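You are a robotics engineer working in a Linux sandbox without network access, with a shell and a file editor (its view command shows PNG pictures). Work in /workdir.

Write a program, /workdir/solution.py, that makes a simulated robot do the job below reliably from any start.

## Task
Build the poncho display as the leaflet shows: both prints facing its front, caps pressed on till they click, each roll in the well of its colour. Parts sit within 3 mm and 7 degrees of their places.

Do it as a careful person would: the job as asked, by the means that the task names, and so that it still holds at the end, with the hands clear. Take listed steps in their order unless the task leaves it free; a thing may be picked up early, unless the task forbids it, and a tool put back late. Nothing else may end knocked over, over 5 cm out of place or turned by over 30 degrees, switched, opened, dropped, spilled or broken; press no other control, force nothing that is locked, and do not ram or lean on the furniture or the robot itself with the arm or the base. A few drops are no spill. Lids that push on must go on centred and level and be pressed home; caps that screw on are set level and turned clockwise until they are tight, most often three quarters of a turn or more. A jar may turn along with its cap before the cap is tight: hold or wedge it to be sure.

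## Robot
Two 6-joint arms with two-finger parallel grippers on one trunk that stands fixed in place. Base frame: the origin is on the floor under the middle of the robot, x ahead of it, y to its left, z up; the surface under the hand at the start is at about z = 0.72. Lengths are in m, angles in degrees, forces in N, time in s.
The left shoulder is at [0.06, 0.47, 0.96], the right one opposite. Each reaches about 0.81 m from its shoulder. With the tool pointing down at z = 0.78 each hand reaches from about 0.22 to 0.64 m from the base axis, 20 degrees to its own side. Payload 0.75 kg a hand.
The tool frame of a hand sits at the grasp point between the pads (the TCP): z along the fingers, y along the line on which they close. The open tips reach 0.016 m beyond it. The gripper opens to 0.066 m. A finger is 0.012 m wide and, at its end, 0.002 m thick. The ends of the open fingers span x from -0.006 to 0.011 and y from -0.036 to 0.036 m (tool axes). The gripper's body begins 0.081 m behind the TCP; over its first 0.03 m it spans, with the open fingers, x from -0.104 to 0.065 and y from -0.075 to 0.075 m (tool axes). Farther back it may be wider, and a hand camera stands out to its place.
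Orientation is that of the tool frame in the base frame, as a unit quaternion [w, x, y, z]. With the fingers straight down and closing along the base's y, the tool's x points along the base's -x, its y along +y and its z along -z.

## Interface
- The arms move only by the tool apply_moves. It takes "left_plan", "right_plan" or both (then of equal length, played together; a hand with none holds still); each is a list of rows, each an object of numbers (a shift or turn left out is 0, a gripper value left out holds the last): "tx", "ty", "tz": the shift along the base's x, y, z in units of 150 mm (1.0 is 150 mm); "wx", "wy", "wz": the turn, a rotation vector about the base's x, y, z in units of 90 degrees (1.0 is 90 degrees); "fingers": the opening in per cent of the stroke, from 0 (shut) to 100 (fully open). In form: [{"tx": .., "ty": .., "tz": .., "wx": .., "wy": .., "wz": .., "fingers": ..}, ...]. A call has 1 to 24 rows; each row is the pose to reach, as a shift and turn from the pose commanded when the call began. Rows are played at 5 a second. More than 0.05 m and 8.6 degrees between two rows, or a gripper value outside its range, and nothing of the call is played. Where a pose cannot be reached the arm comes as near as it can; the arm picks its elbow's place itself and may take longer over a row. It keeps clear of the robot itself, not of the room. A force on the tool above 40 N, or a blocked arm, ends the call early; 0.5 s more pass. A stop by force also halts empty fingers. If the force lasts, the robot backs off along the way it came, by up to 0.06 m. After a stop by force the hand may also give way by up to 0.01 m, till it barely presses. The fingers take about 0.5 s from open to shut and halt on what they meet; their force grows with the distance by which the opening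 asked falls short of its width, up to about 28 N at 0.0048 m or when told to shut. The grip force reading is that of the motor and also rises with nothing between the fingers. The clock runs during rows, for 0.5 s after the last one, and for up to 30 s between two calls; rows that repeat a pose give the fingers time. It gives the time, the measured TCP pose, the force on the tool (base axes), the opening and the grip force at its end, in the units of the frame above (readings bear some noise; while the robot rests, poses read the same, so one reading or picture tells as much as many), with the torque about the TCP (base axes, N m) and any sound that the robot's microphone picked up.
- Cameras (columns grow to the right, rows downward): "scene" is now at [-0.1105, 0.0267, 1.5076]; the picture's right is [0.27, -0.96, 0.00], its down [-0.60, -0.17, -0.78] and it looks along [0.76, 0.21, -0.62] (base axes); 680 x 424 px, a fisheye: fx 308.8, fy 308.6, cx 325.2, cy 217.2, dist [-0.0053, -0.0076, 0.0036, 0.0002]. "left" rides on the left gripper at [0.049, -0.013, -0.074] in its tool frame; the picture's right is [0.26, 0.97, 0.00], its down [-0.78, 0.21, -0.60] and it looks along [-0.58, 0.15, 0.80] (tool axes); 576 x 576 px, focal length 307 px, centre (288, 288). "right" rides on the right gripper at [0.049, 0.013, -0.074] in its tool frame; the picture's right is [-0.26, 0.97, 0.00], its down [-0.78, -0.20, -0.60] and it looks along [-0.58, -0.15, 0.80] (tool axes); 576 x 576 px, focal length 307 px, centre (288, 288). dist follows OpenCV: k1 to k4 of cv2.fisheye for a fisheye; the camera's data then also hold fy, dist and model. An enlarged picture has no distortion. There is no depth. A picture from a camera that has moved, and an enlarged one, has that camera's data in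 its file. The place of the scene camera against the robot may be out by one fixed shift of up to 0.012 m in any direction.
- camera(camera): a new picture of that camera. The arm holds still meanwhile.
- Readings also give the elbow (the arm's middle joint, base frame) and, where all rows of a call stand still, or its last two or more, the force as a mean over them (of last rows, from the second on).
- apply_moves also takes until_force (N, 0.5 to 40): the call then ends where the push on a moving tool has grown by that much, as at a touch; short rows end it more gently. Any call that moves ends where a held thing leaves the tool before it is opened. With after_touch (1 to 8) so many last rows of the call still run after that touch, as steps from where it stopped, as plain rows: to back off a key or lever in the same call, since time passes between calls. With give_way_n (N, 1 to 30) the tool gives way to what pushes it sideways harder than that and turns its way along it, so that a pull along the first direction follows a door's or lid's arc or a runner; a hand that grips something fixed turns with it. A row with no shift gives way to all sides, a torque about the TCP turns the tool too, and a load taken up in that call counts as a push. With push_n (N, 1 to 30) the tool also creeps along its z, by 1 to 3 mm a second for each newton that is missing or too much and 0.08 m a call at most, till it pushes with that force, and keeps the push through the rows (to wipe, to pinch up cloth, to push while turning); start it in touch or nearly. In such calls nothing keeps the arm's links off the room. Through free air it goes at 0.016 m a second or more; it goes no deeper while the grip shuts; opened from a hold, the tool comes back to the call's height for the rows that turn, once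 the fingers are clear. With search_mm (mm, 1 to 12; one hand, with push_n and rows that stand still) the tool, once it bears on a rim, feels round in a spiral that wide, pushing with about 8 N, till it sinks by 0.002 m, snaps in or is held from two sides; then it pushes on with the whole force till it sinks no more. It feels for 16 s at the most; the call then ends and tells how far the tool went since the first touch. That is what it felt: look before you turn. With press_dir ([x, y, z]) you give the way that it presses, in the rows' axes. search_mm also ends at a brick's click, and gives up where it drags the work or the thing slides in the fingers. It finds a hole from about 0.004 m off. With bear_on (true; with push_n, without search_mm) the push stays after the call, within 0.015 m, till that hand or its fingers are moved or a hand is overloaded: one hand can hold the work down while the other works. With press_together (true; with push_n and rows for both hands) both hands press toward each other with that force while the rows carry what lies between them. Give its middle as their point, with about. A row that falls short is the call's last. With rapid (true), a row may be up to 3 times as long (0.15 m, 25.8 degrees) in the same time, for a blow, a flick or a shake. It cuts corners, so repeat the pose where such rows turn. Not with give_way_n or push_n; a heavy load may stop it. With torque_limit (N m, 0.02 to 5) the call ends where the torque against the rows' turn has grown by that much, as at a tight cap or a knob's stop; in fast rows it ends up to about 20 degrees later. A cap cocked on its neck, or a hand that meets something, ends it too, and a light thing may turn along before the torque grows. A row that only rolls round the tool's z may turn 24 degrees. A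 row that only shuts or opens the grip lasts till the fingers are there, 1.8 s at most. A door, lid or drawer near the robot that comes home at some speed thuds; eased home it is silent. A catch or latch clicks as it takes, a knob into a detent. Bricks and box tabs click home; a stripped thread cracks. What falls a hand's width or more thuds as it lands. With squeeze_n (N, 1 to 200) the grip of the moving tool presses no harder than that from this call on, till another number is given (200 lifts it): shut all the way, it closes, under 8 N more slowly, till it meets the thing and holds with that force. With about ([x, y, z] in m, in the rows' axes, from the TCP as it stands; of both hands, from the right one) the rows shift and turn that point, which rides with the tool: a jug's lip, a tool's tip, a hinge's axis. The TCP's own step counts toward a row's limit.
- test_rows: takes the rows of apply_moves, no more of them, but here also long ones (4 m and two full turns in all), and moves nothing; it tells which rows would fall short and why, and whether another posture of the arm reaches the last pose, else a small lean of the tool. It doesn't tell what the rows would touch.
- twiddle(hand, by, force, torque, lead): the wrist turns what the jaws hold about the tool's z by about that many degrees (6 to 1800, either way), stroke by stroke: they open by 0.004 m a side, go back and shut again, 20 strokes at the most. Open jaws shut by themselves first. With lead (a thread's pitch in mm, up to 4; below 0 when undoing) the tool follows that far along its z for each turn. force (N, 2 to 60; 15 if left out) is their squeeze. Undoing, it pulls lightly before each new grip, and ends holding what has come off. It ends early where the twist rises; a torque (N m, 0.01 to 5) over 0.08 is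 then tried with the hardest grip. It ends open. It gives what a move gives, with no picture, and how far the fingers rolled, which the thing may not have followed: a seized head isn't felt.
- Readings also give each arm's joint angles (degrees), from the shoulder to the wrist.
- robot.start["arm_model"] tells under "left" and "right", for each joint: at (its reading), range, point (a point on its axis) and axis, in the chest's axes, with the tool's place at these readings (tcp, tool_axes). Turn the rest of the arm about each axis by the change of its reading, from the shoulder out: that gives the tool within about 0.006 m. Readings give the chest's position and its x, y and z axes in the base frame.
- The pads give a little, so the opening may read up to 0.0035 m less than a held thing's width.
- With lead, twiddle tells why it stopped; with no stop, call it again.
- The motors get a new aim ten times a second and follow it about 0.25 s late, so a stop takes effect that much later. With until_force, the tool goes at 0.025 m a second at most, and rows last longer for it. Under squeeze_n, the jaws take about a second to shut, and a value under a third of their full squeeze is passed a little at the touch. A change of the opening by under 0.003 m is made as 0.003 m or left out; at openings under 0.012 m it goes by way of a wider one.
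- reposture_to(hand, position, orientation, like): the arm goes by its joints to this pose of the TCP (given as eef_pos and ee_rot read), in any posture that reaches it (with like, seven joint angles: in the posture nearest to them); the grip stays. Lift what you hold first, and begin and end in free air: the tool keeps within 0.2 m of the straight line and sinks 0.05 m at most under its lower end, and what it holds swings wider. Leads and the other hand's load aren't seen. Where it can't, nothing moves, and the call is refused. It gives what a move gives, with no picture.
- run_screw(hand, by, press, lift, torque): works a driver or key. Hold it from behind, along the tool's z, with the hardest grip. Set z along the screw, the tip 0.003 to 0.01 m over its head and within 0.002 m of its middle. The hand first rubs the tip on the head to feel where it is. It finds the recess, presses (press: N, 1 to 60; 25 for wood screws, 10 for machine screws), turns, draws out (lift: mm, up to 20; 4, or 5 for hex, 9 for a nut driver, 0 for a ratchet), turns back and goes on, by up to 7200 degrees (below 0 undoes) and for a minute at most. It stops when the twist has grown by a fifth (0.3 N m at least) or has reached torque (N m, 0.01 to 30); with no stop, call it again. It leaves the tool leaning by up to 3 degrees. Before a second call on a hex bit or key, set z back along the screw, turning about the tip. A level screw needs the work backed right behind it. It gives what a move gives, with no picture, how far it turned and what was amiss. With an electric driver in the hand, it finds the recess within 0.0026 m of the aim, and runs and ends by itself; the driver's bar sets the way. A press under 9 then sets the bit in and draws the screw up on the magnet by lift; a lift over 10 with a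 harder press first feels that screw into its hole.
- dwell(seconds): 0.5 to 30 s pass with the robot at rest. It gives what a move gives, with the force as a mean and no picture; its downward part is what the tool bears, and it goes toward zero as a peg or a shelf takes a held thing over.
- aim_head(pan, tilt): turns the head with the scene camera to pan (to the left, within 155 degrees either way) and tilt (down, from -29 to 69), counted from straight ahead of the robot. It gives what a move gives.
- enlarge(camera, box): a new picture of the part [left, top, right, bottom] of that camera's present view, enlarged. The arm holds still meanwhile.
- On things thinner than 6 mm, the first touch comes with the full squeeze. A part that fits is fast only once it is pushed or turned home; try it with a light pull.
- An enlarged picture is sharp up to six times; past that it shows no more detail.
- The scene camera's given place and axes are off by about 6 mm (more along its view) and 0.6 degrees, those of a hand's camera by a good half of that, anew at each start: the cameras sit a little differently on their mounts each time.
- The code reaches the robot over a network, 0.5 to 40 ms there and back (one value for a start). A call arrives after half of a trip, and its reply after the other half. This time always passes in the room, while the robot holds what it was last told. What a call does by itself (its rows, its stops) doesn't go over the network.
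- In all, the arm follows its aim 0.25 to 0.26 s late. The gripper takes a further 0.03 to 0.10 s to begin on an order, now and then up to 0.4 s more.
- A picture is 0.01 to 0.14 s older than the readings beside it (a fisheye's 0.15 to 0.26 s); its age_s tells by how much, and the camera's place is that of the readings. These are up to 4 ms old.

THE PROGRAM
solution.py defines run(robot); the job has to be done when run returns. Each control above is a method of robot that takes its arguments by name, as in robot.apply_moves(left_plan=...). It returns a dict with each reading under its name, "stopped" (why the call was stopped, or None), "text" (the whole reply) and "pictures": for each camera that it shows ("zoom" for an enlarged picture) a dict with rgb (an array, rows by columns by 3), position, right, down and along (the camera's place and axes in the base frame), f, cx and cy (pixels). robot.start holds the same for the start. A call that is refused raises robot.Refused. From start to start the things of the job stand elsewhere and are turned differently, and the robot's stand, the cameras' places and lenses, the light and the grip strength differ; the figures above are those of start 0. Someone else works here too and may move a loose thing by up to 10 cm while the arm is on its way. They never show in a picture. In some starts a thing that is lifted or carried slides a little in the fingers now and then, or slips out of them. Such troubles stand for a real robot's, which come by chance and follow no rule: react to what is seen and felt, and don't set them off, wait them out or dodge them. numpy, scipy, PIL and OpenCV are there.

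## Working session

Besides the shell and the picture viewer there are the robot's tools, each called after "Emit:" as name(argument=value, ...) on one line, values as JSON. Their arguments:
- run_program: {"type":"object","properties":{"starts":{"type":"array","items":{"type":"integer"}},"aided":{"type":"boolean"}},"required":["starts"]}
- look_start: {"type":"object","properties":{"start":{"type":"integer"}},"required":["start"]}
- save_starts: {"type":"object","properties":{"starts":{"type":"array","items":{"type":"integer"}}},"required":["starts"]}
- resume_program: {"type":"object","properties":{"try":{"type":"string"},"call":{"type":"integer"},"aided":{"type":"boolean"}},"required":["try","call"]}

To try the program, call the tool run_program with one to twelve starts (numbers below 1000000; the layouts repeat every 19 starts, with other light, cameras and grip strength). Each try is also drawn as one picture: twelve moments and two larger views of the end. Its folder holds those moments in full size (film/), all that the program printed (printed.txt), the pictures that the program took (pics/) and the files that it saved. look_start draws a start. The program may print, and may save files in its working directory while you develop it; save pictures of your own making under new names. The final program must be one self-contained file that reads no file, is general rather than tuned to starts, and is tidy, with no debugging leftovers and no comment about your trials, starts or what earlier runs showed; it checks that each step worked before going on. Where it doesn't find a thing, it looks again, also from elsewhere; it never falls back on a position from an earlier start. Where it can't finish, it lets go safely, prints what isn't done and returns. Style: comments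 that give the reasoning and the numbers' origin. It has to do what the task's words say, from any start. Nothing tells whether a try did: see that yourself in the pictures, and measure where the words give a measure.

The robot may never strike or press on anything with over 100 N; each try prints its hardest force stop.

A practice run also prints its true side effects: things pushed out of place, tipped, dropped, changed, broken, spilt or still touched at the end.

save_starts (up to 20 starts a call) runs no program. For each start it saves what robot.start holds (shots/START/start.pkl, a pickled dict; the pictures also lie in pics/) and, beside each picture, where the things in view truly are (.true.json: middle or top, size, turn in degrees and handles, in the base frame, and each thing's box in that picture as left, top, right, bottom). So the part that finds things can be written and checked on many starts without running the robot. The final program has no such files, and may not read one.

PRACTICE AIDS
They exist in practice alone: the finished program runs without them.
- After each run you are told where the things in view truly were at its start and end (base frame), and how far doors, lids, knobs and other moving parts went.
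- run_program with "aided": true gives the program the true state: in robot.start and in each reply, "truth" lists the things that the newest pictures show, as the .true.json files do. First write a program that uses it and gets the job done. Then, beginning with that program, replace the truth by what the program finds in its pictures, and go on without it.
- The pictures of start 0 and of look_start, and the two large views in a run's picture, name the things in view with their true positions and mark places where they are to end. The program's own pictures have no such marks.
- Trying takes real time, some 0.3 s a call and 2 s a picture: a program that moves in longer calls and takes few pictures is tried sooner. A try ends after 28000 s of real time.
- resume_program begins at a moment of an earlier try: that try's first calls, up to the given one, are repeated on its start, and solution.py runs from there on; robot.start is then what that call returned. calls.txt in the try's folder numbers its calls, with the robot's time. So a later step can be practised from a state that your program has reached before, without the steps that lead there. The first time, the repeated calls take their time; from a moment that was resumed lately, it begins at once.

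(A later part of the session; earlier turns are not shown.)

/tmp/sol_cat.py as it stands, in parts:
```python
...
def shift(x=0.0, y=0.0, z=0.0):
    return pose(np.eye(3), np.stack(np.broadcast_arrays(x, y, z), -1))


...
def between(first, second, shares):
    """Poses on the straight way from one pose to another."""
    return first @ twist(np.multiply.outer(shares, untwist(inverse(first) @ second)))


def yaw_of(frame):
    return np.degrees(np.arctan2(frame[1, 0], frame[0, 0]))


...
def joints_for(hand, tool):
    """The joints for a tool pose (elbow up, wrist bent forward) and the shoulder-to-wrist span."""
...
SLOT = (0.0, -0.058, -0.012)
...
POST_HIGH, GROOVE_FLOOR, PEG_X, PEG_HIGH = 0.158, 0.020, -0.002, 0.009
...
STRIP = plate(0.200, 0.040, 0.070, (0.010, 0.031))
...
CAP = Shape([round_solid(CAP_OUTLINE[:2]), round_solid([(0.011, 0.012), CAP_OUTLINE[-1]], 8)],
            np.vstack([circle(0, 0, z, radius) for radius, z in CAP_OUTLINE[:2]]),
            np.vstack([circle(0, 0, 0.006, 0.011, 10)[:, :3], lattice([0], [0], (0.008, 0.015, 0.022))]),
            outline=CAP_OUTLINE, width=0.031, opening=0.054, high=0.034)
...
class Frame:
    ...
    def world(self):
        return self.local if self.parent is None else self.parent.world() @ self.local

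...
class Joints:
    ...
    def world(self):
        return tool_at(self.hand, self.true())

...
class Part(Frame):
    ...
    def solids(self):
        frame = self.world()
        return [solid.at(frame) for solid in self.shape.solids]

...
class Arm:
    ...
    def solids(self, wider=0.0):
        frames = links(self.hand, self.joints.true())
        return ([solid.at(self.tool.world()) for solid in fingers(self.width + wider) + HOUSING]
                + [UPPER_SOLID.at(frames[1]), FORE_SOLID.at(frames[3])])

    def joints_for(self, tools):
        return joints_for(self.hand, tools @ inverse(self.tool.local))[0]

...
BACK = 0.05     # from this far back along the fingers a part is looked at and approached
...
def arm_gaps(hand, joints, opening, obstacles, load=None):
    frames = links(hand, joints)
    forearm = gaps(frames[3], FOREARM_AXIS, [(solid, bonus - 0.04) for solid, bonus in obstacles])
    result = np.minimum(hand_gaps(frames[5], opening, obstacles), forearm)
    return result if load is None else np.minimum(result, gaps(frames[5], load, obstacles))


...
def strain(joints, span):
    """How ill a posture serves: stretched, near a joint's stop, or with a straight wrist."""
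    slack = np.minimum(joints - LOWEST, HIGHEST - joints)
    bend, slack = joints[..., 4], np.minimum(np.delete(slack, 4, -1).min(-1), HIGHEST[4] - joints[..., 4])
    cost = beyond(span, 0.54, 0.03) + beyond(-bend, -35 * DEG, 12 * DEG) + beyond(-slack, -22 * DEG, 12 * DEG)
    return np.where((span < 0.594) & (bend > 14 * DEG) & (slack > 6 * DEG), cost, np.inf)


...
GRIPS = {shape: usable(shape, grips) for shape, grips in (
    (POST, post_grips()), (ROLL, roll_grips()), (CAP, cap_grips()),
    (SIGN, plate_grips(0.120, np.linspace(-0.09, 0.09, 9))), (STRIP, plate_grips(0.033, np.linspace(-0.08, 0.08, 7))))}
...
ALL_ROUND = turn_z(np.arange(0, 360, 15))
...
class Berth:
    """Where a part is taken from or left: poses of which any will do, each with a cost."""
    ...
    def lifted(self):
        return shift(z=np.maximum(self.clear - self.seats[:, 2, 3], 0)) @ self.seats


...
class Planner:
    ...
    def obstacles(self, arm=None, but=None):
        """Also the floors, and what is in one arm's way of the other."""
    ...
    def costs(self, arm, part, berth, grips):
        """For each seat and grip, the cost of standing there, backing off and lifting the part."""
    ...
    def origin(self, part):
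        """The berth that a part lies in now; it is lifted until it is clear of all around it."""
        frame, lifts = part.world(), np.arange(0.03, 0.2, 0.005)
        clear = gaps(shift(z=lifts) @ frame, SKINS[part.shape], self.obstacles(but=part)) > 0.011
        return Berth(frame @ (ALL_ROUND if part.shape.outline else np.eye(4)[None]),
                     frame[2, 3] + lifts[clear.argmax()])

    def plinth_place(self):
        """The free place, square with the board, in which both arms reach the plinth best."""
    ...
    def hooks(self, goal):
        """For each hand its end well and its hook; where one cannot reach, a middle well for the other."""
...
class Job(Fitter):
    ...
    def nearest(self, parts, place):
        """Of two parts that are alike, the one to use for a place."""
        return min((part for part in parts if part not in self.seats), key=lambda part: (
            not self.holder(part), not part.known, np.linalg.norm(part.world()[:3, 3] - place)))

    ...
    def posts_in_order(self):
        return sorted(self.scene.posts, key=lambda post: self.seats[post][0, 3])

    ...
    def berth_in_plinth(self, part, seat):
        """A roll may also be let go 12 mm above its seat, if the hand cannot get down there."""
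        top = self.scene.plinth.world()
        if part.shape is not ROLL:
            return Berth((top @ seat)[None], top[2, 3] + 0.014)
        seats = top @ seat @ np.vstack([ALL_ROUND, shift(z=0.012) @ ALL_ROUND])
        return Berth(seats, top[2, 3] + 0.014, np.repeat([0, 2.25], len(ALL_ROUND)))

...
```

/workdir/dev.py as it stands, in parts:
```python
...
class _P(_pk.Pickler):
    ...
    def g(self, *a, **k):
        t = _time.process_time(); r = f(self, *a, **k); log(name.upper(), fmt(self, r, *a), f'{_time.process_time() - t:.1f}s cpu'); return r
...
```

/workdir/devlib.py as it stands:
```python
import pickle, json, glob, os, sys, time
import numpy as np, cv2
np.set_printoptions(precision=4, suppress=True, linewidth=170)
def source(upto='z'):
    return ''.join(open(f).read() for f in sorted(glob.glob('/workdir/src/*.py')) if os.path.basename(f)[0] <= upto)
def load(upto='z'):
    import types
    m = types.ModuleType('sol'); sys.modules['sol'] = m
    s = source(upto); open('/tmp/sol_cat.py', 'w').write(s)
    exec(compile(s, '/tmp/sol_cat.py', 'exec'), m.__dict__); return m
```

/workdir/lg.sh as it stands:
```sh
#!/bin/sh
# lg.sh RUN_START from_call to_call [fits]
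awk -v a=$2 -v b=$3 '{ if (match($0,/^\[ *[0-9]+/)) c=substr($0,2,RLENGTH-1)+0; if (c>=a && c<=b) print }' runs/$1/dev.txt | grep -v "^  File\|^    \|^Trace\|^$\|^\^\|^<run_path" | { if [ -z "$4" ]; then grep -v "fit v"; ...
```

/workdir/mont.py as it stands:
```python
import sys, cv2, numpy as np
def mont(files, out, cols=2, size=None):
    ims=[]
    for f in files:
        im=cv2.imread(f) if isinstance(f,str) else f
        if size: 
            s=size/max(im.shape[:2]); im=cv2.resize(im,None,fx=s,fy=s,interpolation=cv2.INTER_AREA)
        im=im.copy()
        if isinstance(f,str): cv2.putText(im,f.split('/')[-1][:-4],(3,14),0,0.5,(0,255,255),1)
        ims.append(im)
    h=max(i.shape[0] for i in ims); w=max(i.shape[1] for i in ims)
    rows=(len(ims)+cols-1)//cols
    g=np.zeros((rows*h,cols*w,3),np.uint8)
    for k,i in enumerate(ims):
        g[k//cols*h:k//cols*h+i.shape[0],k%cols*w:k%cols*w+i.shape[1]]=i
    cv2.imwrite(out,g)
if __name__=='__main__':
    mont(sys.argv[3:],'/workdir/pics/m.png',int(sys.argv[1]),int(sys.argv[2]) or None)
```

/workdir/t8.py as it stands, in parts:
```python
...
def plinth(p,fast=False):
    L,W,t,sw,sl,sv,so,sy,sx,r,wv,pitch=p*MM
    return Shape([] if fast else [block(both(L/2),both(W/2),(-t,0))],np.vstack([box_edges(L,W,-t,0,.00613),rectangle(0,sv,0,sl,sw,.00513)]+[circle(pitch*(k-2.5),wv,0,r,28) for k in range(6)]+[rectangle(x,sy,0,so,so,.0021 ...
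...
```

```bash
cd /workdir && ./lg.sh 014_start22 54 92 f | head -70
```

```text
[54 83s] r move 6.7s to [0.335,0.021,0.934] err [0.6 0.2 0. ] w=66.0 F=[-5.6,-16.3,-2.3]
[56 83s] fit v39 s plinth n=263 share=0.92 d=[-0. 0. 0. -0. -0. -0.] 0.1s
[56 83s] CONFIRM plinth 45
[56 83s] fit v38 r plinth n=457 share=0.89 d=[0.2 -1.5 0.7 0. -0.2 -0.2] 0.1s
[56 83s] CHECKPOINT step3 cpu 31
[56 83s] STEP 4 read_wells []
[57 83s] fit v40 s plinth n=261 share=0.74 d=[-0.1 0.2 -0.1 -0. 0. 0. ] 0.1s
[58 83s] fit v41 s plinth n=260 share=0.92 d=[-0. -0. 0. -0. -0. 0.] 0.2s
[58 83s] CONFIRM plinth 45
[58 83s] fit v40 s orange roll n=138 share=0.49 d=[0.1 -0.1 -0. 0. 0.1 -0. ] 0.0s
[59 83s] fit v42 s orange roll n=138 share=0.79 d=[-0.2 -0.1 0.1 -0. 0.1 -0. ] 0.2s
[59 83s] CONFIRM orange roll 40
[60 83s] TROUBLE Traceback (most recent call last):
[61 87s] GRIP right 78 -> 66.0
[62 89s] r move 2.0s to [0.321,0.022,0.964] err [1.3 0.2 2. ] w=66.0 F=[3.8,11.3,-3.4]
[63 89s] fit v44 s plinth n=280 share=0.73 d=[-0.1 0.2 -0.1 -0. 0. -0. ] 0.1s
[64 89s] fit v45 s plinth n=279 share=0.91 d=[0. -0. 0. -0. -0. 0.] 0.4s
[64 89s] CONFIRM plinth 45
[64 89s] fit v44 s orange roll n=138 share=0.49 d=[0.1 -0.1 -0. 0. 0.1 -0. ] 0.1s
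[65 89s] fit v46 s orange roll n=138 share=0.81 d=[-0.2 -0.1 0.1 -0. 0. -0. ] 0.1s
[65 89s] CONFIRM orange roll 42
[66 89s] TROUBLE Traceback (most recent call last):
[67 93s] GRIP right 78 -> 66.0
[68 95s] r move 2.0s to [0.307,0.022,0.999] err [1.8 0.4 2. ] w=66.0 F=[0.5,0.7,-5.7]
[69 95s] fit v48 s plinth n=311 share=0.69 d=[-0. 0.2 -0.1 -0. 0. -0. ] 0.0s
[70 95s] fit v49 s plinth n=311 share=0.92 d=[-0. 0. 0. -0. -0. -0.] 0.3s
[70 95s] CONFIRM plinth 52
[70 95s] fit v48 s orange roll n=138 share=0.47 d=[0.1 -0.1 -0. 0. 0.1 -0. ] 0.0s
[71 95s] fit v50 s orange roll n=138 share=0.80 d=[-0.1 -0.1 0.1 -0. 0. -0. ] 0.1s
[71 95s] CONFIRM orange roll 41
[72 95s] TROUBLE Traceback (most recent call last):
[73 98s] GRIP right 78 -> 66.0
[74 100s] r move 1.9s to [0.294,0.022,1.034] err [2.1 0.4 -0.9] w=66.0 F=[0.7,2.7,-6.2]
[75 100s] fit v52 s plinth n=340 share=0.68 d=[-0. 0.2 -0.1 -0. 0. 0. ] 0.1s
[76 100s] fit v53 s plinth n=339 share=0.93 d=[0. -0. 0. -0.1 -0. 0. ] 0.3s
[76 100s] CONFIRM plinth 59
[77 100s] TROUBLE Traceback (most recent call last):
[78 104s] GRIP right 78 -> 66.0
[79 106s] r move 1.9s to [0.281,0.022,1.067] err [0.8 -0.1 0.5] w=66.0 F=[-5.2,-19.2,-8.2]
[80 106s] fit v55 s plinth n=388 share=0.68 d=[-0. 0.2 -0.1 -0. 0. -0. ] 0.0s
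[81 106s] fit v56 s plinth n=387 share=0.92 d=[-0. 0. 0. -0. -0. -0.] 0.3s
[81 106s] CONFIRM plinth 67
[81 106s] fit v55 s orange roll n=138 share=0.49 d=[0.1 -0.1 -0. 0. 0.1 -0. ] 0.0s
[82 106s] fit v57 s orange roll n=138 share=0.81 d=[-0.1 -0. 0.1 -0. 0. -0. ] 0.2s
[82 106s] CONFIRM orange roll 42
[83 106s] TROUBLE Traceback (most recent call last):
[84 109s] GRIP right 78 -> 66.0
[85 111s] r move 2.2s to [0.267,0.022,1.099] err [1.2 -0.4 -0.6] w=66.0 F=[0.5,1.7,0.7]
[86 111s] fit v59 s plinth n=422 share=0.69 d=[-0.1 0.2 -0.1 -0. 0. -0. ] 0.0s
[87 111s] fit v60 s plinth n=421 share=0.93 d=[0. -0. 0. -0. -0. -0.] 0.3s
[87 111s] CONFIRM plinth 74
[88 111s] WELL_COLOURS ['red','orange','yellow','green','blue','purple']
[88 111s] CHECKPOINT step4 cpu 46
[88 111s] STEP 5 place_plinth []
[89 111s] fit v62 s plinth n=422 share=0.69 d=[-0. 0.2 -0.1 -0. 0. -0. ] 0.0s
[90 111s] fit v63 s plinth n=422 share=0.93 d=[-0. 0. 0. -0. -0. 0.] 0.4s
[90 111s] CONFIRM plinth 76
[90 111s] fit v62 s orange roll n=138 share=0.49 d=[0.1 -0. -0. -0. 0.1 -0. ] 0.0s
[91 111s] fit v64 s orange roll n=138 share=0.80 d=[-0.1 -0. 0.1 -0. 0. -0. ] 0.2s
[91 111s] CONFIRM orange roll 41
[91 111s] PLINTH_PLACE plinth at [0.483,0.051,0.769] yaw 74 tilt 0 -> [0.477,0.016] 87
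[91 111s] HOOK left x2 z3 lean10 head-30
[91 111s] HOOK right x1 z3 lean10 head45
[92 120s] r move 8.5s to [0.279,-0.411,1.094] err [-0.4 0.6 0.8] w=66.0 F=[5.6,2.1,6.2]
```

```bash
cd /workdir && ./lg.sh 014_start26 54 160 f | cut -c1-150 | head -130
```

```text
[54 72s] WELL_COLOURS ['red','orange','yellow','green','blue','purple']
[54 72s] CHECKPOINT step4 cpu 32
[54 72s] STEP 5 place_plinth []
[55 72s] fit v41 s plinth n=455 share=0.75 d=[-0.1 -0.2 -0.1 0. -0. 0. ] 0.1s
[56 72s] fit v42 s plinth n=455 share=0.95 d=[-0. 0. -0. -0. 0. 0.] 0.2s
[56 72s] CONFIRM plinth 91
[56 72s] fit v41 s cap n=69 share=0.45 d=[-0. 0.1 -0.1 0. 0. -0. ] 0.0s
[57 72s] fit v43 s cap n=76 share=0.86 d=[0.1 -0. -0.2 -0. -0. 0. ] 0.1s
[57 72s] CONFIRM cap 27
[57 72s] PLINTH_PLACE plinth at [0.483,0.116,0.769] yaw -60 tilt 0 -> [0.431,0.073] -90
[57 72s] HOOK left x2 z3 lean10 head0
[57 72s] HOOK right x2 z2 lean34 head30
[59 85s] r move 12.2s to [0.279,-0.411,1.094] err [-0.5 0.2 -1.1] w=66.0 F=[5.9,1.7,5.2]
[60 88s] l move 3.8s to [0.404,0.219,0.821] err [0.1 0. 1. ] w=0.0 F=[-5.6,4.2,3.5]
[62 88s] fit v45 s plinth n=289 share=0.92 d=[0. -0. -0. 0. -0. -0.1] 0.1s
[62 88s] fit v44 l plinth n=118 share=0.95 d=[-0.7 0.2 -0.1 -0.1 0.1 0. ] 0.2s
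[62 88s] CONFIRM plinth 73
[63 91s] l move 2.5s to [0.412,0.219,0.772] err [-0.5 -0. -0.1] w=0.0 F=[-6.3,4.4,3.8]
[64 96s] r move 5.1s to [0.511,-0.011,0.812] err [-2.1 1.4 0.5] w=0.0 F=[1.9,1.6,4.5]
[66 96s] fit v47 s plinth n=289 share=0.96 d=[0.1 -0.3 -0. 0.1 -0. 0. ] 0.1s
[66 96s] fit v46 r plinth n=128 share=0.94 d=[0.2 1.7 1.7 0.5 0.2 0.1] 0.2s
[66 96s] CONFIRM plinth 86
[67 99s] r move 2.6s to [0.535,0.002,0.771] err [-0.4 0.8 0.1] w=0.0 F=[-13.8,-13.7,4.3]
[68 100s] HAUL left lag 0.9 err [0.3 -0.9 0.1] force [0. 0. 0.] F [-4.5,3.4,1.4]
[69 101s] HAUL right lag 1.9 err [1.8 -0.6 1.1] force [0. 0. 0.] F [17.0,16.5,-7.4]
[70 102s] HAUL left lag 0.2 err [-0.1 -0.1 0.1] force [-0.1 0.2 0. ] F [-5.0,4.1,2.1]
[71 102s] HAUL right lag 3.3 err [3.3 0.1 4.9] force [-0.3 -0.2 0. ] F [16.6,17.0,-5.8]
[72 103s] HAUL left lag 1.3 err [-0.9 0.9 -0.4] force [-0.1 0.2 0. ] F [-8.4,6.3,2.6]
[73 104s] HAUL right lag 3.4 err [3.4 0.2 6.2] force [-1.1 -0.8 0. ] F [15.7,14.4,-5.0]
[74 105s] HAUL left lag 1.0 err [-0.7 0.7 -1.1] force [0.2 -0. 0. ] F [-8.3,7.0,2.5]
[75 106s] HAUL right lag 3.0 err [3. 0.3 7.2] force [-2. -1.5 0. ] F [13.3,13.3,-3.0]
[76 107s] HAUL left lag 0.4 err [0.2 0.3 -0.2] force [0.4 -0.2 0. ] F [-9.1,6.8,2.5]
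[77 108s] HAUL right lag 2.4 err [2.2 0.8 7.9] force [-2.7 -2.1 0. ] F [10.5,10.0,-2.9]
[78 109s] HAUL left lag 0.2 err [0.2 0. 0.4] force [0.3 -0.2 0. ] F [-9.4,7.0,3.3]
[79 110s] HAUL right lag 2.9 err [2.7 1.2 8.4] force [-3.4 -2.6 0. ] F [11.6,9.3,-1.6]
[80 111s] HAUL left lag 0.2 err [0.1 0.1 0.2] force [0.3 -0.2 0. ] F [-7.9,6.8,2.5]
[81 112s] HAUL right lag 2.3 err [2. 1.1 8.9] force [-4.2 -3.3 0. ] F [14.3,14.1,-0.7]
[82 113s] HAUL left lag 0.6 err [-0.3 0.6 -0.2] force [0.3 -0.2 0. ] F [-7.9,7.5,2.1]
[83 114s] HAUL right lag 2.7 err [2.4 1.3 9.5] force [-4.9 -3.9 0. ] F [15.7,14.5,-0.9]
[84 114s] HAUL left lag 1.7 err [-1.5 0.8 -0. ] force [0.4 -0.4 0. ] F [-8.1,5.7,3.2]
[85 115s] HAUL right lag 3.1 err [1.8 2.5 10. ] force [-5.6 -4.6 0. ] F [18.1,17.6,-1.8]
[86 116s] HAUL left lag 2.6 err [-2.6 0.3 -0.4] force [0.8 -0.6 0. ] F [-13.1,9.1,5.4]
[87 117s] HAUL right lag 3.4 err [-0.2 3.4 10.4] force [-6.4 -5.5 0. ] F [17.5,19.0,0.1]
[88 118s] HAUL left lag 3.2 err [-3.1 0.5 -0. ] force [1.4 -0.9 0. ] F [-16.0,11.8,7.0]
[89 119s] HAUL right lag 3.9 err [2.4 3.1 11.5] force [-7. -6.3 0. ] F [19.0,19.7,0.9]
[90 120s] HAUL left lag 4.3 err [-3.8 -2. 0.2] force [2.1 -1.3 0. ] F [-15.3,9.9,11.3]
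[91 121s] HAUL right lag 3.2 err [3.1 0.5 11.5] force [-8. -7.4 0. ] F [15.1,17.1,2.7]
[92 122s] HAUL left lag 7.3 err [-3.7 -6.4 0.8] force [2.8 -1.3 0. ] F [-16.7,8.0,3.8]
[93 123s] HAUL right lag 7.8 err [7.6 1.7 11.8] force [-8.8 -8. 0. ] F [19.8,20.4,11.1]
[94 124s] HAUL left lag 6.8 err [-2.8 -6.2 0.5] force [3. -0.6 0. ] F [-8.1,0.8,2.9]
[95 125s] HAUL right lag 7.2 err [7. 1.8 11.9] force [-9. -8. 0.] F [18.6,18.7,12.2]
[96 126s] HAUL left lag 6.7 err [-2.8 -6.1 0.3] force [3. 0.2 0. ] F [-1.5,-7.7,3.1]
[97 126s] HAUL right lag 6.8 err [6.6 1.7 11.8] force [-9. -7.9 0. ] F [15.7,14.8,14.2]
[98 127s] HAUL left lag 5.3 err [-2.8 -4.5 0.1] force [3.1 1. 0. ] F [-7.7,-3.4,2.2]
[99 128s] HAUL right lag 6.7 err [6.5 1.5 11.8] force [-9.1 -7.8 0. ] F [18.1,15.0,13.5]
[100 129s] HAUL left lag 5.0 err [-2.8 -4.2 -0.1] force [3.3 1.5 0. ] F [-5.1,-6.0,4.2]
[101 130s] HAUL right lag 6.5 err [6.3 1.5 11.8] force [-9.1 -7.8 0. ] F [17.0,15.3,13.4]
[102 131s] HAUL left lag 3.1 err [-1.6 -2.6 0.2] force [3.5 1.9 0. ] F [2.5,-12.3,-7.7]
[103 132s] HAUL right lag 6.0 err [5.8 1.4 12. ] force [-9.2 -7.8 0. ] F [16.3,12.5,14.0]
[104 133s] HAUL left lag 1.3 err [1.3 0.2 1.4] force [3.6 2.2 0. ] F [-10.0,-2.7,-5.7]
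[105 134s] HAUL right lag 5.7 err [5.5 1.3 11.9] force [-9.2 -7.7 0. ] F [15.2,11.6,14.1]
[106 135s] HAUL left lag 3.7 err [3.5 1.2 2.3] force [3.3 2.2 0. ] F [-4.9,-5.6,7.4]
[107 136s] HAUL right lag 5.4 err [5.3 1.2 12. ] force [-9.2 -7.7 0. ] F [15.3,11.8,14.8]
[110 138s] fit v48 s plinth n=310 share=0.96 d=[-8. 7.2 0. 0.1 0. 7.1] 0.6s
[110 138s] CONFIRM plinth 67
[111 140s] HAUL left lag 4.0 err [-3.3 2.2 1.6] force [0. 0. 0.] F [-14.6,10.5,7.7]
[112 140s] HAUL right lag 10.6 err [10. 3.6 12.1] force [0. 0. 0.] F [8.2,8.9,9.6]
[113 141s] HAUL left lag 5.3 err [-4.2 3.1 1.8] force [0.9 -0.7 0. ] F [-21.5,15.5,13.9]
[114 142s] HAUL right lag 11.5 err [11. 3.4 13.7] force [-2.9 -2.5 0. ] F [18.6,17.3,-3.4]
[115 143s] HAUL left lag 1.9 err [-1.6 -1.1 2.3] force [2.1 -1.6 0. ] F [-14.1,9.4,12.5]
[116 144s] HAUL right lag 13.3 err [13.1 2.3 13.7] force [-6. -5.1 0. ] F [18.9,15.4,7.2]
[117 145s] HAUL left lag 2.4 err [-1.1 -2.1 2.2] force [2.4 -1.6 0. ] F [-17.9,11.7,9.8]
[118 146s] HAUL right lag 12.3 err [12.2 1.7 13.6] force [-9.2 -7.7 0. ] F [22.3,17.7,9.6]
[119 147s] HAUL left lag 2.8 err [-1. -2.6 2.4] force [2.4 -1.3 0. ] F [-12.5,7.2,8.3]
[120 148s] HAUL right lag 11.6 err [11.5 1.4 13.6] force [-9.3 -7.6 0. ] F [23.2,18.8,11.2]
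[121 149s] HAUL left lag 3.1 err [-0.9 -2.9 2.3] force [2.4 -1. 0. ] F [-16.0,9.7,8.7]
[122 150s] HAUL right lag 10.9 err [10.9 1. 13.4] force [-9.3 -7.5 0. ] F [21.9,16.5,12.0]
[123 151s] HAUL left lag 3.3 err [-0.8 -3.2 2.3] force [2.3 -0.6 0. ] F [-11.7,4.8,8.2]
[124 152s] HAUL right lag 10.0 err [10. 0.7 13.5] force [-9.4 -7.5 0. ] F [18.1,13.6,12.8]
[125 152s] HAUL left lag 3.4 err [-0.7 -3.3 2.1] force [2.2 -0.2 0. ] F [-9.7,1.6,8.3]
[126 153s] HAUL right lag 9.6 err [9.6 0.7 13.5] force [-9.5 -7.4 0. ] F [17.0,12.8,12.6]
[127 154s] HAUL left lag 3.5 err [-0.8 -3.4 2.1] force [2. 0.3 0. ] F [-4.7,-2.7,8.8]
[128 155s] HAUL right lag 9.4 err [9.4 0.7 13.4] force [-9.5 -7.3 0. ] F [16.0,9.9,13.2]
[129 156s] HAUL left lag 3.5 err [-1. -3.4 1.9] force [1.9 0.8 0. ] F [-1.1,-6.1,10.3]
[130 157s] HAUL right lag 9.1 err [9.1 0.7 13.5] force [-9.5 -7.3 0. ] F [16.8,11.1,13.2]
[133 159s] fit v49 s plinth n=311 share=0.96 d=[-1. 4.2 -0. 0.1 0. 2.5] 0.5s
[133 159s] CONFIRM plinth 66
[134 162s] l move 3.0s to [0.426,0.191,0.838] err [-0.5 -0.1 -1.3] w=0.0 F=[-0.1,-0.2,-7.9]
[135 165s] r move 2.5s to [0.393,-0.063,0.844] err [-1.4 1.1 -0.9] w=0.0 F=[0.9,2.3,-7.5]
[136 165s] fit v50 s plinth n=386 share=0.97 d=[-0.1 0. -0. 0. 0. -0. ] 0.3s
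[136 165s] CONFIRM plinth 84
[136 165s] PLINTH_PLACE plinth at [0.435,0.074,0.769] yaw -88 tilt 0 -> [0.43,0.072] -90
[136 165s] CHECKPOINT step5 cpu 37
[136 165s] STEP 6 fit_post [0]
[137 165s] fit v51 s board n=199 share=0.22 d=[-0.2 0.1 -0.1 -0. 0.1 0.2] 0.0s
[138 165s] fit v52 s board n=196 share=0.98 d=[-11.1 9.5 0. 0. 0. -1.3] 0.2s
[138 165s] CONFIRM board 95
[138 165s] fit v51 s plinth n=387 share=0.73 d=[0. -0.2 -0.1 0. 0. 0. ] 0.1s
[139 165s] fit v53 s plinth n=386 share=0.97 d=[-0. 0. -0. 0. 0. 0.] 0.3s
[139 165s] CONFIRM plinth 84
[139 165s] fit v51 s sign n=180 share=0.34 d=[0. 0. 0. -0. 0. 0.1] 0.0s
[140 165s] fit v54 s sign n=186 share=0.36 d=[0.6 5. -0.1 -0. 0. -0.3] 0.3s
[140 165s] fit v54 s sign n=184 share=0.36 d=[17. 0.4 -0. 0.1 -0. -2.9] 0.3s
[140 165s] CONFIRM sign -27
[140 165s] LOSE sign at [0.441,-0.128,0.729] yaw 180 tilt 0
[140 165s] fit v51 s red roll n=134 share=0.17 d=[0.1 -0.3 -0. 0.1 0. -0. ] 0.0s
[141 165s] fit v55 s red roll n=134 share=0.79 d=[-4.3 -8.8 0. 0. 0.1 -0. ] 0.1s
[141 165s] CONFIRM red roll 39
[141 165s] fit v51 s orange roll n=77 share=0.08 d=[-0.2 -0. -0.1 0. 0. -0. ] 0.0s
[142 165s] fit v56 s orange roll n=71 share=0.85 d=[-4.2 -12.1 -0.1 0. 0.1 0. ] 0.1s
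[142 165s] CONFIRM orange roll 25
[142 165s] fit v51 s yellow roll n=140 share=0.12 d=[0.1 -0.3 0. 0.1 0.1 -0. ] 0.0s
[143 165s] fit v57 s yellow roll n=140 share=0.86 d=[-3.9 -10.3 0.1 -0. 0. 0. ] 0.1s
[143 165s] CONFIRM yellow roll 51
[143 165s] fit v51 s green roll n=140 share=0.10 d=[0.3 -0.3 -0. 0.1 0. 0. ] 0.0s
[144 165s] fit v58 s green roll n=140 share=0.81 d=[-2.2 -9.1 0. -0.1 0. -0. ] 0.1s
[144 165s] CONFIRM green roll 43
[144 165s] fit v51 s blue roll n=122 share=0.10 d=[-0.1 -0.5 -0.1 -0. 0. 0. ] 0.0s
[145 165s] fit v59 s blue roll n=108 share=0.57 d=[7.1 -6.5 0.2 -0. -0.1 0. ] 0.2s
[145 165s] CONFIRM blue roll 7
[145 165s] fit v51 s purple roll n=138 share=0.15 d=[0.1 -0.1 -0. 0.1 0.1 0. ] 0.0s
[146 165s] fit v60 s purple roll n=138 share=0.78 d=[-2. -10.4 -0. -0. 0. 0. ] 0.1s
[146 165s] CONFIRM purple roll 39
[146 165s] fit v51 s strip n=228 share=0.30 d=[0. -0.4 -0.3 0.2 -0. 0. ] 0.0s
[147 165s] fit v61 s strip n=228 share=0.95 d=[8.4 -9.3 -0.2 0.1 -0.1 -1.2] 0.2s
[147 165s] CONFIRM strip 102
[147 165s] fit v51 s post n=83 share=0.18 d=[-0.4 0.1 0.4 0.1 -0. 0. ] 0.0s
[148 165s] fit v62 s post n=81 share=0.27 d=[0.3 0.6 -0.1 -0. -0.1 -0.9] 0.2s
[148 165s] fit v62 s post n=41 share=0.78 d=[14.6 12.1 0. 0. 0. -1.2] 0.1s
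[148 165s] CONFIRM post 12
```

```bash
cd /workdir && python3 rep.py 014_start22 3 520 43n 014_start26:42n 48 49 52 54
```

```text
(no output)
```

View /workdir/pics/m.png

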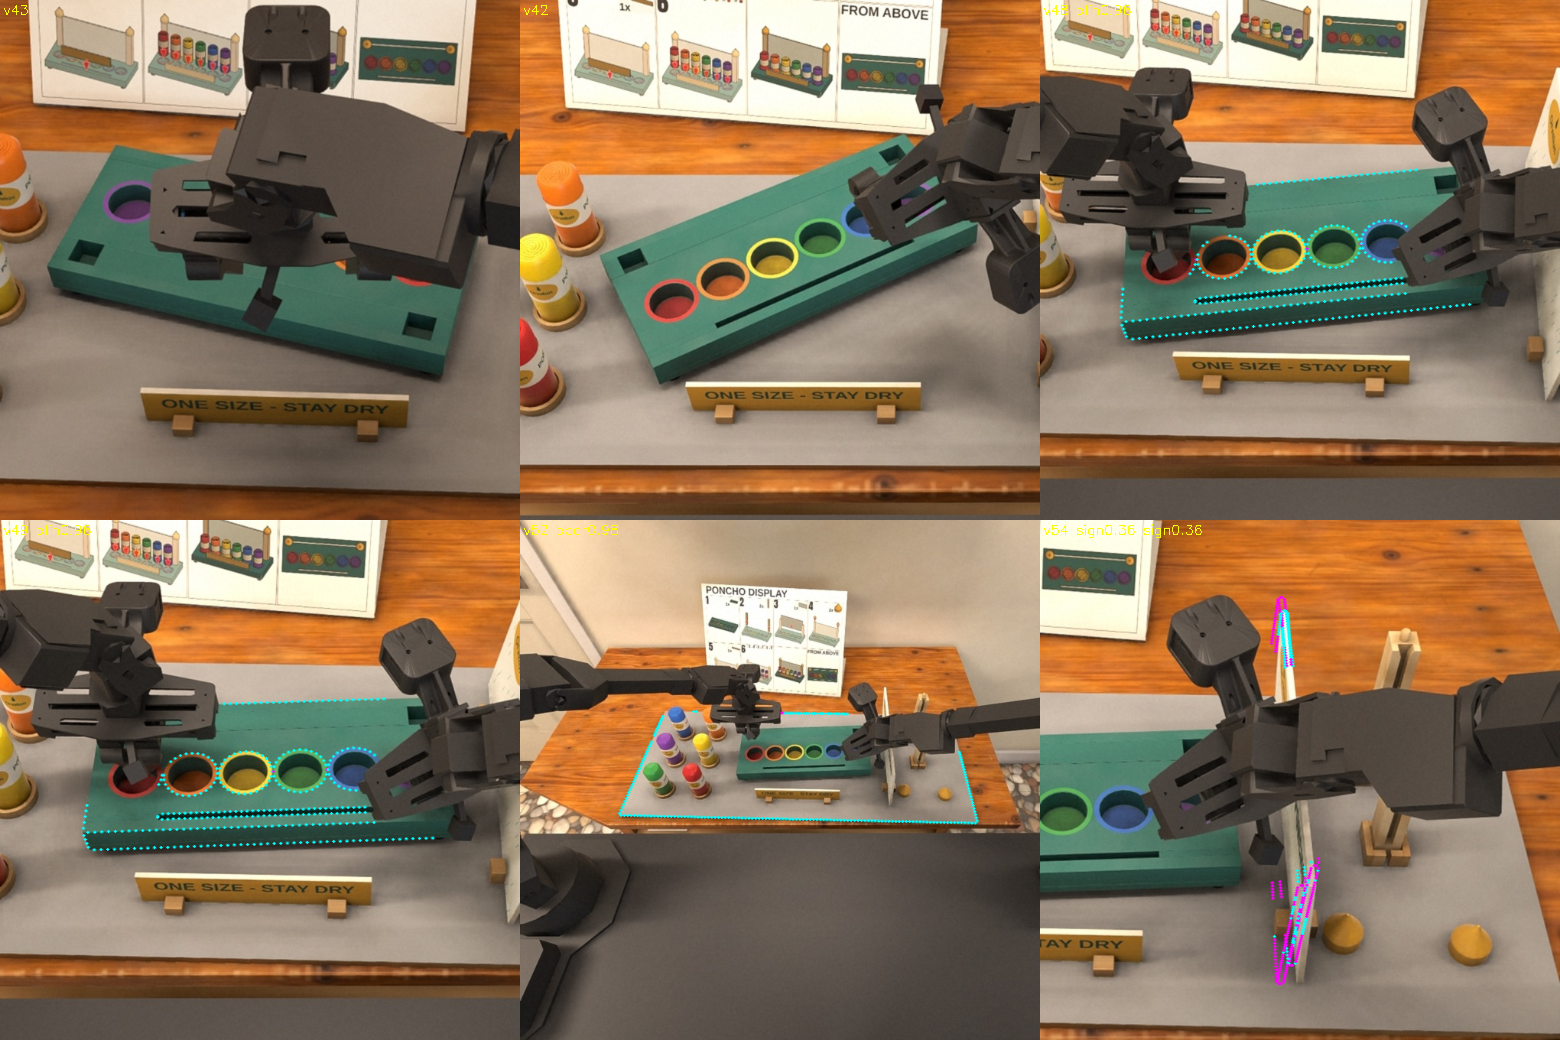

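```bash
cd /workdir && cat devlib.py; cat dry.py | head -80; cat t11.py | head -30
```

```text
import pickle, json, glob, os, sys, time
import numpy as np, cv2
np.set_printoptions(precision=4, suppress=True, linewidth=170)
def source(upto='z'):
    return ''.join(open(f).read() for f in sorted(glob.glob('/workdir/src/*.py')) if os.path.basename(f)[0] <= upto)
def load(upto='z'):
    import types
    m = types.ModuleType('sol'); sys.modules['sol'] = m
    s = source(upto); open('/tmp/sol_cat.py', 'w').write(s)
    exec(compile(s, '/tmp/sol_cat.py', 'exec'), m.__dict__); return m
"""Dry run: perfect arms and eyes, no contact. usage: dry.py start[:drop=name,x,y,yaw,kind] ..."""
from devlib import *
S=load('z'); globals().update({k:v for k,v in S.__dict__.items() if not k.startswith('__')})
class Fake:
    class Refused(Exception): pass
    def __init__(s,i): s.start=pickle.load(open(f'/workdir/shots/{i}/start.pkl','rb'))
S.lead=lambda *a: np.zeros(6)
T=[0]; JOB=[None]; OUT=[]
def play(s,commands,opening=None):
    T[0]+=len(commands)*.2+.5
    s.joints.reading=joints_for(s.hand,np.array(commands[-1]))[0]; s.command=commands[-1]
    if opening is not None:
        s.width=min(opening,STROKE)
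        for p in s_parts():
            if p.shape in GRIPS and min(sol.gap(s.tool.world()[None,:3,3]+.008*s.tool.world()[None,:3,2])[0] for sol in p.solids())<.003 and opening==0: s.width=p.shape.width-.001
def s_parts(): return JOB[0].scene.parts
Arm.play=play
def reset(s,j): s.joints.reading=j.copy(); s.command=tool_at(s.hand,j)
Arm.reset=reset
_run=Arm.run
def run_(s,rows,opening=None,forces=None):
    if forces is not None and forces[-1][2]<-8: s.heard+='heard: snap'
    return _run(s,rows,opening,forces)
Arm.run=run_
class V:
    def __init__(s,eye): s.eye=eye
def view(s,points,arm=None): T[0]+=.3; assert points.shape[1]==3; return V(arm.eye if arm else s.eye)
Scene.view=view; Scene.overview=view; Scene.in_sight=lambda *a:100
Scene.fit=lambda s,v,p,d=None: Match(inverse(v.eye.world())@p.world(),100,.9,np.eye(6)*1e6,np.zeros(6))
Scene.well_colours=lambda s:s.rolls
def survey(j):
    sc=j.scene; tr=json.load(open(f'/workdir/shots/{j.no}/pics/000_scene.true.json'))['things']
    def T(t,z=0): return shift(*t['centre'][:2],BOARD_TOP+z)@turn_z(t['yaw'])
    def get(n): return [t for t in tr if n in t['name']]
    sc.eye=Frame(sc.belief,shift(-.1,0,1.5),spread(8,.6))
    sc.board.put(T(get('board')[0]),STANDING); sc.plinth.put(T(get('plinth')[0],.04),STANDING)
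    for p,t in zip([sc.sign,sc.strip,*sc.posts,*sc.caps,*sc.rolls],get('sign')+get('strip')+get('post')+get('cap')+[get(c+' poncho')[0] for c in ROLL_COLOURS]):
        p.put(T(t),STANDING); sc.stands+=[s.at(inverse(sc.board.world())@p.world()) for s in p.shape.stand]
    for a in sc.arms: a.reset(PARKED)
Job.survey=survey
def desc(g): return f"x{g[0,3]*1e3:.0f} z{g[2,3]*1e3:.0f} l{np.degrees(np.arccos(np.clip(-g[2,2],-1,1))):.0f}{'r' if g[2,0]>1e-6 else ''}"
_leg=Planner.leg
def leg(s,part,goal,holder=None):
    r=_leg(s,part,goal,holder); OUT.append(f"{part.name[:3]}:{r.arm.hand[0].upper()}{r.cost:.0f}[{desc(r.grip)}]{r.berth.kind[0] if r.berth.kind!='home' else ''}" if r.arm else part.name+':FAIL'); return r
Planner.leg=leg
_sl=Handler.slide_plinth
def sl(s,goal): OUT.append(f'slide{apart(s.scene.plinth.world(),goal)[0]*1e3:.0f}'); _sl(s,goal)
Handler.slide_plinth=sl
_back=Handler.back_out
def back(s):
    import traceback; e=sys.exc_info()[1]
    if not isinstance(e,Trouble): traceback.print_exc()
    _back(s)
Handler.back_out=back
def make(i):
    j=JOB[0]=Job(Fake(i)); j.no=i; T[0]=0; OUT.clear(); return j
if __name__=='__main__':
    for i in map(int,sys.argv[1:]):
        t=time.process_time(); j=make(i); j.build(); print(i,f'sim {T[0]:.0f}s cpu {time.process_time()-t:.0f}s',' '.join(OUT),flush=True)
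from dry import *
_route=Planner.route
def route(s,arm,goal,opening,part=None):
    try: return _route(s,arm,goal,opening,part)
    except Trouble:
        ends=np.array([arm.joints.true(),goal]); load=None if part is None else carry(part.local,SKINS[part.shape])
        print('NOWAY',np.degrees(ends).round(),tool_at(arm.hand,ends)[:,:3,3],arm_gaps(arm.hand,ends,opening,s.obstacles(arm,part),load),part and part.name); raise
Planner.route=route
for i in map(int,sys.argv[1:]):
    j=make(i); j.build(); print(i,' '.join(OUT),j.scene.plinth.world()[:2,3],j.scene.board.world()[:2,3])
```

```bash
cd /workdir && cat > ck.py <<'EOF'
"""load a checkpoint into the current source"""
from devlib import *
S=load('z'); globals().update({k:v for k,v in S.__dict__.items() if not k.startswith('__')})
class _R:
    class Refused(Exception): pass
def ck(run,step):
    path=glob.glob(f'/workdir/runs/{run}/ck_*_step{step}.pkl')[0]
    class U(pickle.Unpickler):
        def persistent_load(s,p): return _R() if p[0]=='robot' else S.__dict__[p[1]]
    return U(open(path,'rb')).load()[0]
def desc(g): return f"x{g[0,3]*1e3:.0f} z{g[2,3]*1e3:.0f} l{np.degrees(np.arccos(np.clip(-g[2,2],-1,1))):.0f} h{np.degrees(np.arctan2(g[1,2],g[0,2])):.0f}{'r' if g[2,0]>1e-6 else ''}"
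def table(j,arm,part,berth,grips):
    seated=berth.seats[:,None]@grips
    stages=np.stack([seated,seated@shift(z=-BACK),berth.lifted()[:,None]@grips])
    joints,span=joints_for(arm.hand,stages); st=strain(joints,span).max(0)
    obs=j.planner.obstacles(but=part)
    gap=np.min([arm_gaps(arm.hand,s.reshape(-1,6),part.shape.opening,obs).reshape(st.shape) for s in joints],0)
    return st,gap,span.max(0),joints
EOF
cat > a7.py <<'EOF'
from ck import *
j=ck('014_start22',9); sc=j.scene
for p in sc.parts: print(p.name,p.world()[:3,3].round(3),round(yaw_of(p.world())),p.known,p.parent.__class__.__name__)
post=j.posts_in_order()[0]; top=post.world()@shift(PEG_X,0,POST_HIGH); cap=j.nearest(sc.caps,top[:3,3])
goal=Berth(top@ALL_ROUND,top[2,3]+PEG_HIGH+0.014); grips=GRIPS[CAP][0]
for name,b in (('origin',j.planner.origin(cap)),('goal',goal)):
  print(name,b.seats[0,:3,3],b.clear)
  for arm in sc.arms:
    st,gap,span,_=table(j,arm,cap,b,grips)
    ok=np.isfinite(st)
    print(' ',arm.hand,'reachable',ok.sum(),'best gap',(np.where(ok,gap,-1).max(0)*1e3).round(), 'cost',j.planner.costs(arm,cap,b,grips).min(0).round(1))
print('---33')
j=ck('014_start33',10); sc=j.scene
for p in sc.parts[:2]+[sc.strip]: print(p.name,p.world()[:3,3].round(3),round(yaw_of(p.world())),p.known,p.parent.__class__.__name__)
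print('board',sc.board.world()[:3,3],yaw_of(sc.board.world()))
part=sc.strip; grips=GRIPS[STRIP][0]
for name,b in (('origin',j.planner.origin(part)),('goal',j.berth_in_plinth(part,shift(*SLOT)))):
  print(name,b.seats[0,:3,3],b.clear)
  for arm in sc.arms:
    st,gap,span,_=table(j,arm,part,b,grips); st,gap,span=st[0],gap[0],span[0]
    print(' ',arm.hand,'reachable',np.isfinite(st).sum(),[(desc(g),round(a,1),round(b_*1e3,1)) for g,a,b_ in zip(grips,st,gap) if np.isfinite(a) and b_>-.002][:14])
EOF
python3 a7.py
```

```text
plinth [0.476 0.023 0.769] 86 True NoneType
sign [0.427 0.027 0.769] 86 True Part
red roll [0.359 0.282 0.729] 0 True NoneType
orange roll [0.538 0.274 0.729] 0 True NoneType
yellow roll [0.448 0.278 0.729] 0 True NoneType
green roll [0.362 0.371 0.729] 0 True NoneType
blue roll [0.541 0.364 0.729] 0 True NoneType
purple roll [0.452 0.368 0.729] 0 True NoneType
strip [0.335 0.042 0.729] -92 True NoneType
post [0.437 0.167 0.748] -94 True Part
post [ 0.412 -0.112  0.75 ] 85 True Part
cap [ 0.337 -0.314  0.729] 0 True NoneType
cap [0.438 0.169 0.906] -94 True Part
origin [ 0.3372 -0.314   0.729 ] 0.7589652143551394
  left reachable 0 best gap [-1000. -1000. -1000. -1000. -1000. -1000. -1000. -1000. -1000. -1000. -1000. -1000.] cost [inf inf inf inf inf inf inf inf inf inf inf inf]
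  right reachable 244 best gap [ 1.  1.  2.  2.  2.  2.  2.  2.  2.  2.  2. -4.] cost [inf inf inf inf inf inf inf inf inf inf inf inf]
goal [ 0.4154 -0.1154  0.9078] 0.9307926927188988
  left reachable 20 best gap [-1000. -1000. -1000. -1000. -1000. -1000. -1000. -1000.    12.    13.    15.    12.] cost [inf inf inf inf inf inf inf inf 2.2 2.  0.5 0.9]
  right reachable 201 best gap [16. 16. 16. 16. 16. 16. 16. 16. 16. 16. 16. 16.] cost [0.1 0.1 0.  0.  0.  0.  0.  0.  0.  0.  0.  0. ]
---33
plinth [0.53  0.036 0.769] 88 True NoneType
sign [0.48  0.038 0.769] 88 True Part
strip [0.391 0.049 0.729] -90 True NoneType
board [0.505  0.0486 0.7289] 89.71262608902092
origin [0.3906 0.049  0.7289] 0.7589225346103712
  left reachable 82 [('x-80 z33 l22 h180r', np.float64(0.1), np.float64(1.1)), ('x-80 z33 l0 h0', np.float64(0.0), np.float64(-1.2)), ('x-80 z33 l11 h0', np.float64(0.0), np.float64(0.3)), ('x-80 z33 l22 h0', np.float64(0.1), np.float64(2.3)), ('x-80 z33 l33 h0', np.float64(0.1), np.float64(1.2)), ('x-80 z33 l22 h-0r', np.float64(0.1), np.float64(0.3)), ('x-80 z33 l11 h-0r', np.float64(0.0), np.float64(1.2)), ('x-80 z33 l0 h180', np.float64(0.0), np.float64(-1.2)), ('x-80 z33 l33 h180', np.float64(2.9), np.float64(0.2)), ('x-53 z33 l22 h180r', np.float64(1.2), np.float64(4.1)), ('x-53 z33 l11 h180r', np.float64(0.0), np.float64(1.2)), ('x-53 z33 l0 h0', np.float64(0.0), np.float64(-1.1)), ('x-53 z33 l11 h0', np.float64(0.0), np.float64(0.2)), ('x-53 z33 l22 h0', np.float64(0.0), np.float64(3.7))]
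  right reachable 50 [('x-53 z33 l33 h180', np.float64(2.4), np.float64(4.7)), ('x-27 z33 l22 h180r', np.float64(2.7), np.float64(11.4)), ('x-27 z33 l22 h180', np.float64(2.7), np.float64(11.4)), ('x-27 z33 l33 h180', np.float64(0.6), np.float64(10.8)), ('x0 z33 l33 h180r', np.float64(0.2), np.float64(10.2)), ('x0 z33 l22 h180r', np.float64(0.7), np.float64(10.8)), ('x0 z33 l11 h180r', np.float64(3.7), np.float64(11.4)), ('x0 z33 l11 h180', np.float64(3.7), np.float64(11.4)), ('x0 z33 l22 h180', np.float64(0.7), np.float64(10.8)), ('x0 z33 l33 h180', np.float64(0.2), np.float64(10.2)), ('x27 z33 l44 h180r', np.float64(0.2), np.float64(-0.2)), ('x27 z33 l33 h180r', np.float64(0.0), np.float64(9.5)), ('x27 z33 l22 h180r', np.float64(0.1), np.float64(10.1)), ('x27 z33 l11 h180r', np.float64(1.1), np.float64(10.8))]
goal [0.5883 0.0343 0.7569] 0.782961200755889
  left reachable 0 []
  right reachable 0 []
```

```bash
cd /workdir && cat > a8.py <<'EOF'
from ck import *
j=ck('014_start26',4); sc=j.scene; pl=j.planner
goal=pl.plinth_place(); now=sc.plinth.world()
for arm,(well,hook) in pl.hooks(goal).items():
    fr=between(now,goal,np.linspace(0,1,6))
    tools=np.array([shift(*(f@well)[:3,3])@hook for f in fr])
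    print(arm.hand,desc(hook),(arm_gaps(arm.hand,joints_for(arm.hand,tools)[0],0,pl.obstacles(but=sc.plinth))*1e3).round(1), (arm_gaps(arm.hand,joints_for(arm.hand,tools)[0],0,[(s,0) for s in sc.sign.solids()])*1e3).round(1))
EOF
python3 a8.py; grep -n "STEP\|PLINTH_PLACE\|LEG" runs/014_start33/dev.txt | head -50
```

```text
left x2 z3 l10 h0 [30. 30. 30. 30. 30. 30.] [30. 30. 30. 30. 30. 30.]
right x2 z2 l34 h30 [24.7 11.2 -1.  -0.8 -2.4 -1.5] [24.7 11.2 -1.  -0.8 -2.4 -1.5]
1:[  0     0s] STEP 1 survey []
82:[ 21     4s] STEP 2 calibrate ['left']
106:[ 36    44s] STEP 3 calibrate ['right']
131:[ 55    77s] STEP 4 read_wells []
140:[ 59    77s] STEP 5 place_plinth []
147:[ 62    77s] PLINTH_PLACE plinth at [0.568, 0.032, 0.769] yaw 70 tilt 0 -> [0.53, 0.028] 90 0.1s cpu
219:[130   158s] PLINTH_PLACE plinth at [0.53, 0.035, 0.769] yaw 88 tilt 0 -> [0.53, 0.027] 90 0.1s cpu
221:[130   158s] STEP 6 fit_post [1]
226:[132   158s] LEG post cost 5.1 right rest [x0 z130 lean60 head180] -> [x0 z90 lean60 head90] 0.7s cpu
273:[149   188s] LEG post cost 0.4 left home [x-0 z90 lean60 head90] 0.1s cpu
342:[173   238s] STEP 7 fit_post [0]
350:[176   238s] LEG post cost 0.4 right home [x-0 z90 lean37 head-90] 0.1s cpu
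419:[201   289s] STEP 8 fit_sign []
427:[204   289s] LEG sign cost 8.7 right shift [x0 z120 lean0 head-180] -> [x-68 z120 lean44 head-0 rolled] 0.2s cpu
456:[223   323s] LEG sign cost 1.0 right home [x-67 z119 lean44 head0 rolled] 0.1s cpu
511:[238   347s] STEP 9 fit_cap [1]
519:[241   347s] LEG cap cost 9.9 right rest [x1 z18 lean0 head73] -> [x2 z19 lean0 head0] 0.3s cpu
544:[258   374s] LEG cap cost 3.5 left home [x-2 z22 lean30 head-30] 0.1s cpu
597:[286   419s] STEP 10 fit_cap [0]
602:[288   419s] LEG cap cost 2.5 right home [x0 z21 lean20 head-105] 0.1s cpu
659:[320   470s] STEP 11 fit_strip []
667:[323   470s] LEG strip cost inf  0.1s cpu
691:[328   474s] LEG strip cost inf  0.1s cpu
715:[333   478s] LEG strip cost inf  0.1s cpu
739:[338   482s] LEG strip cost inf  0.1s cpu
763:[343   487s] LEG strip cost inf  0.1s cpu
787:[348   491s] LEG strip cost inf  0.1s cpu
805:[350   495s] STEP 12 withdraw []
814:[354   499s] STEP 13 withdraw []
822:[357   499s] STEP 14 inspect []
```

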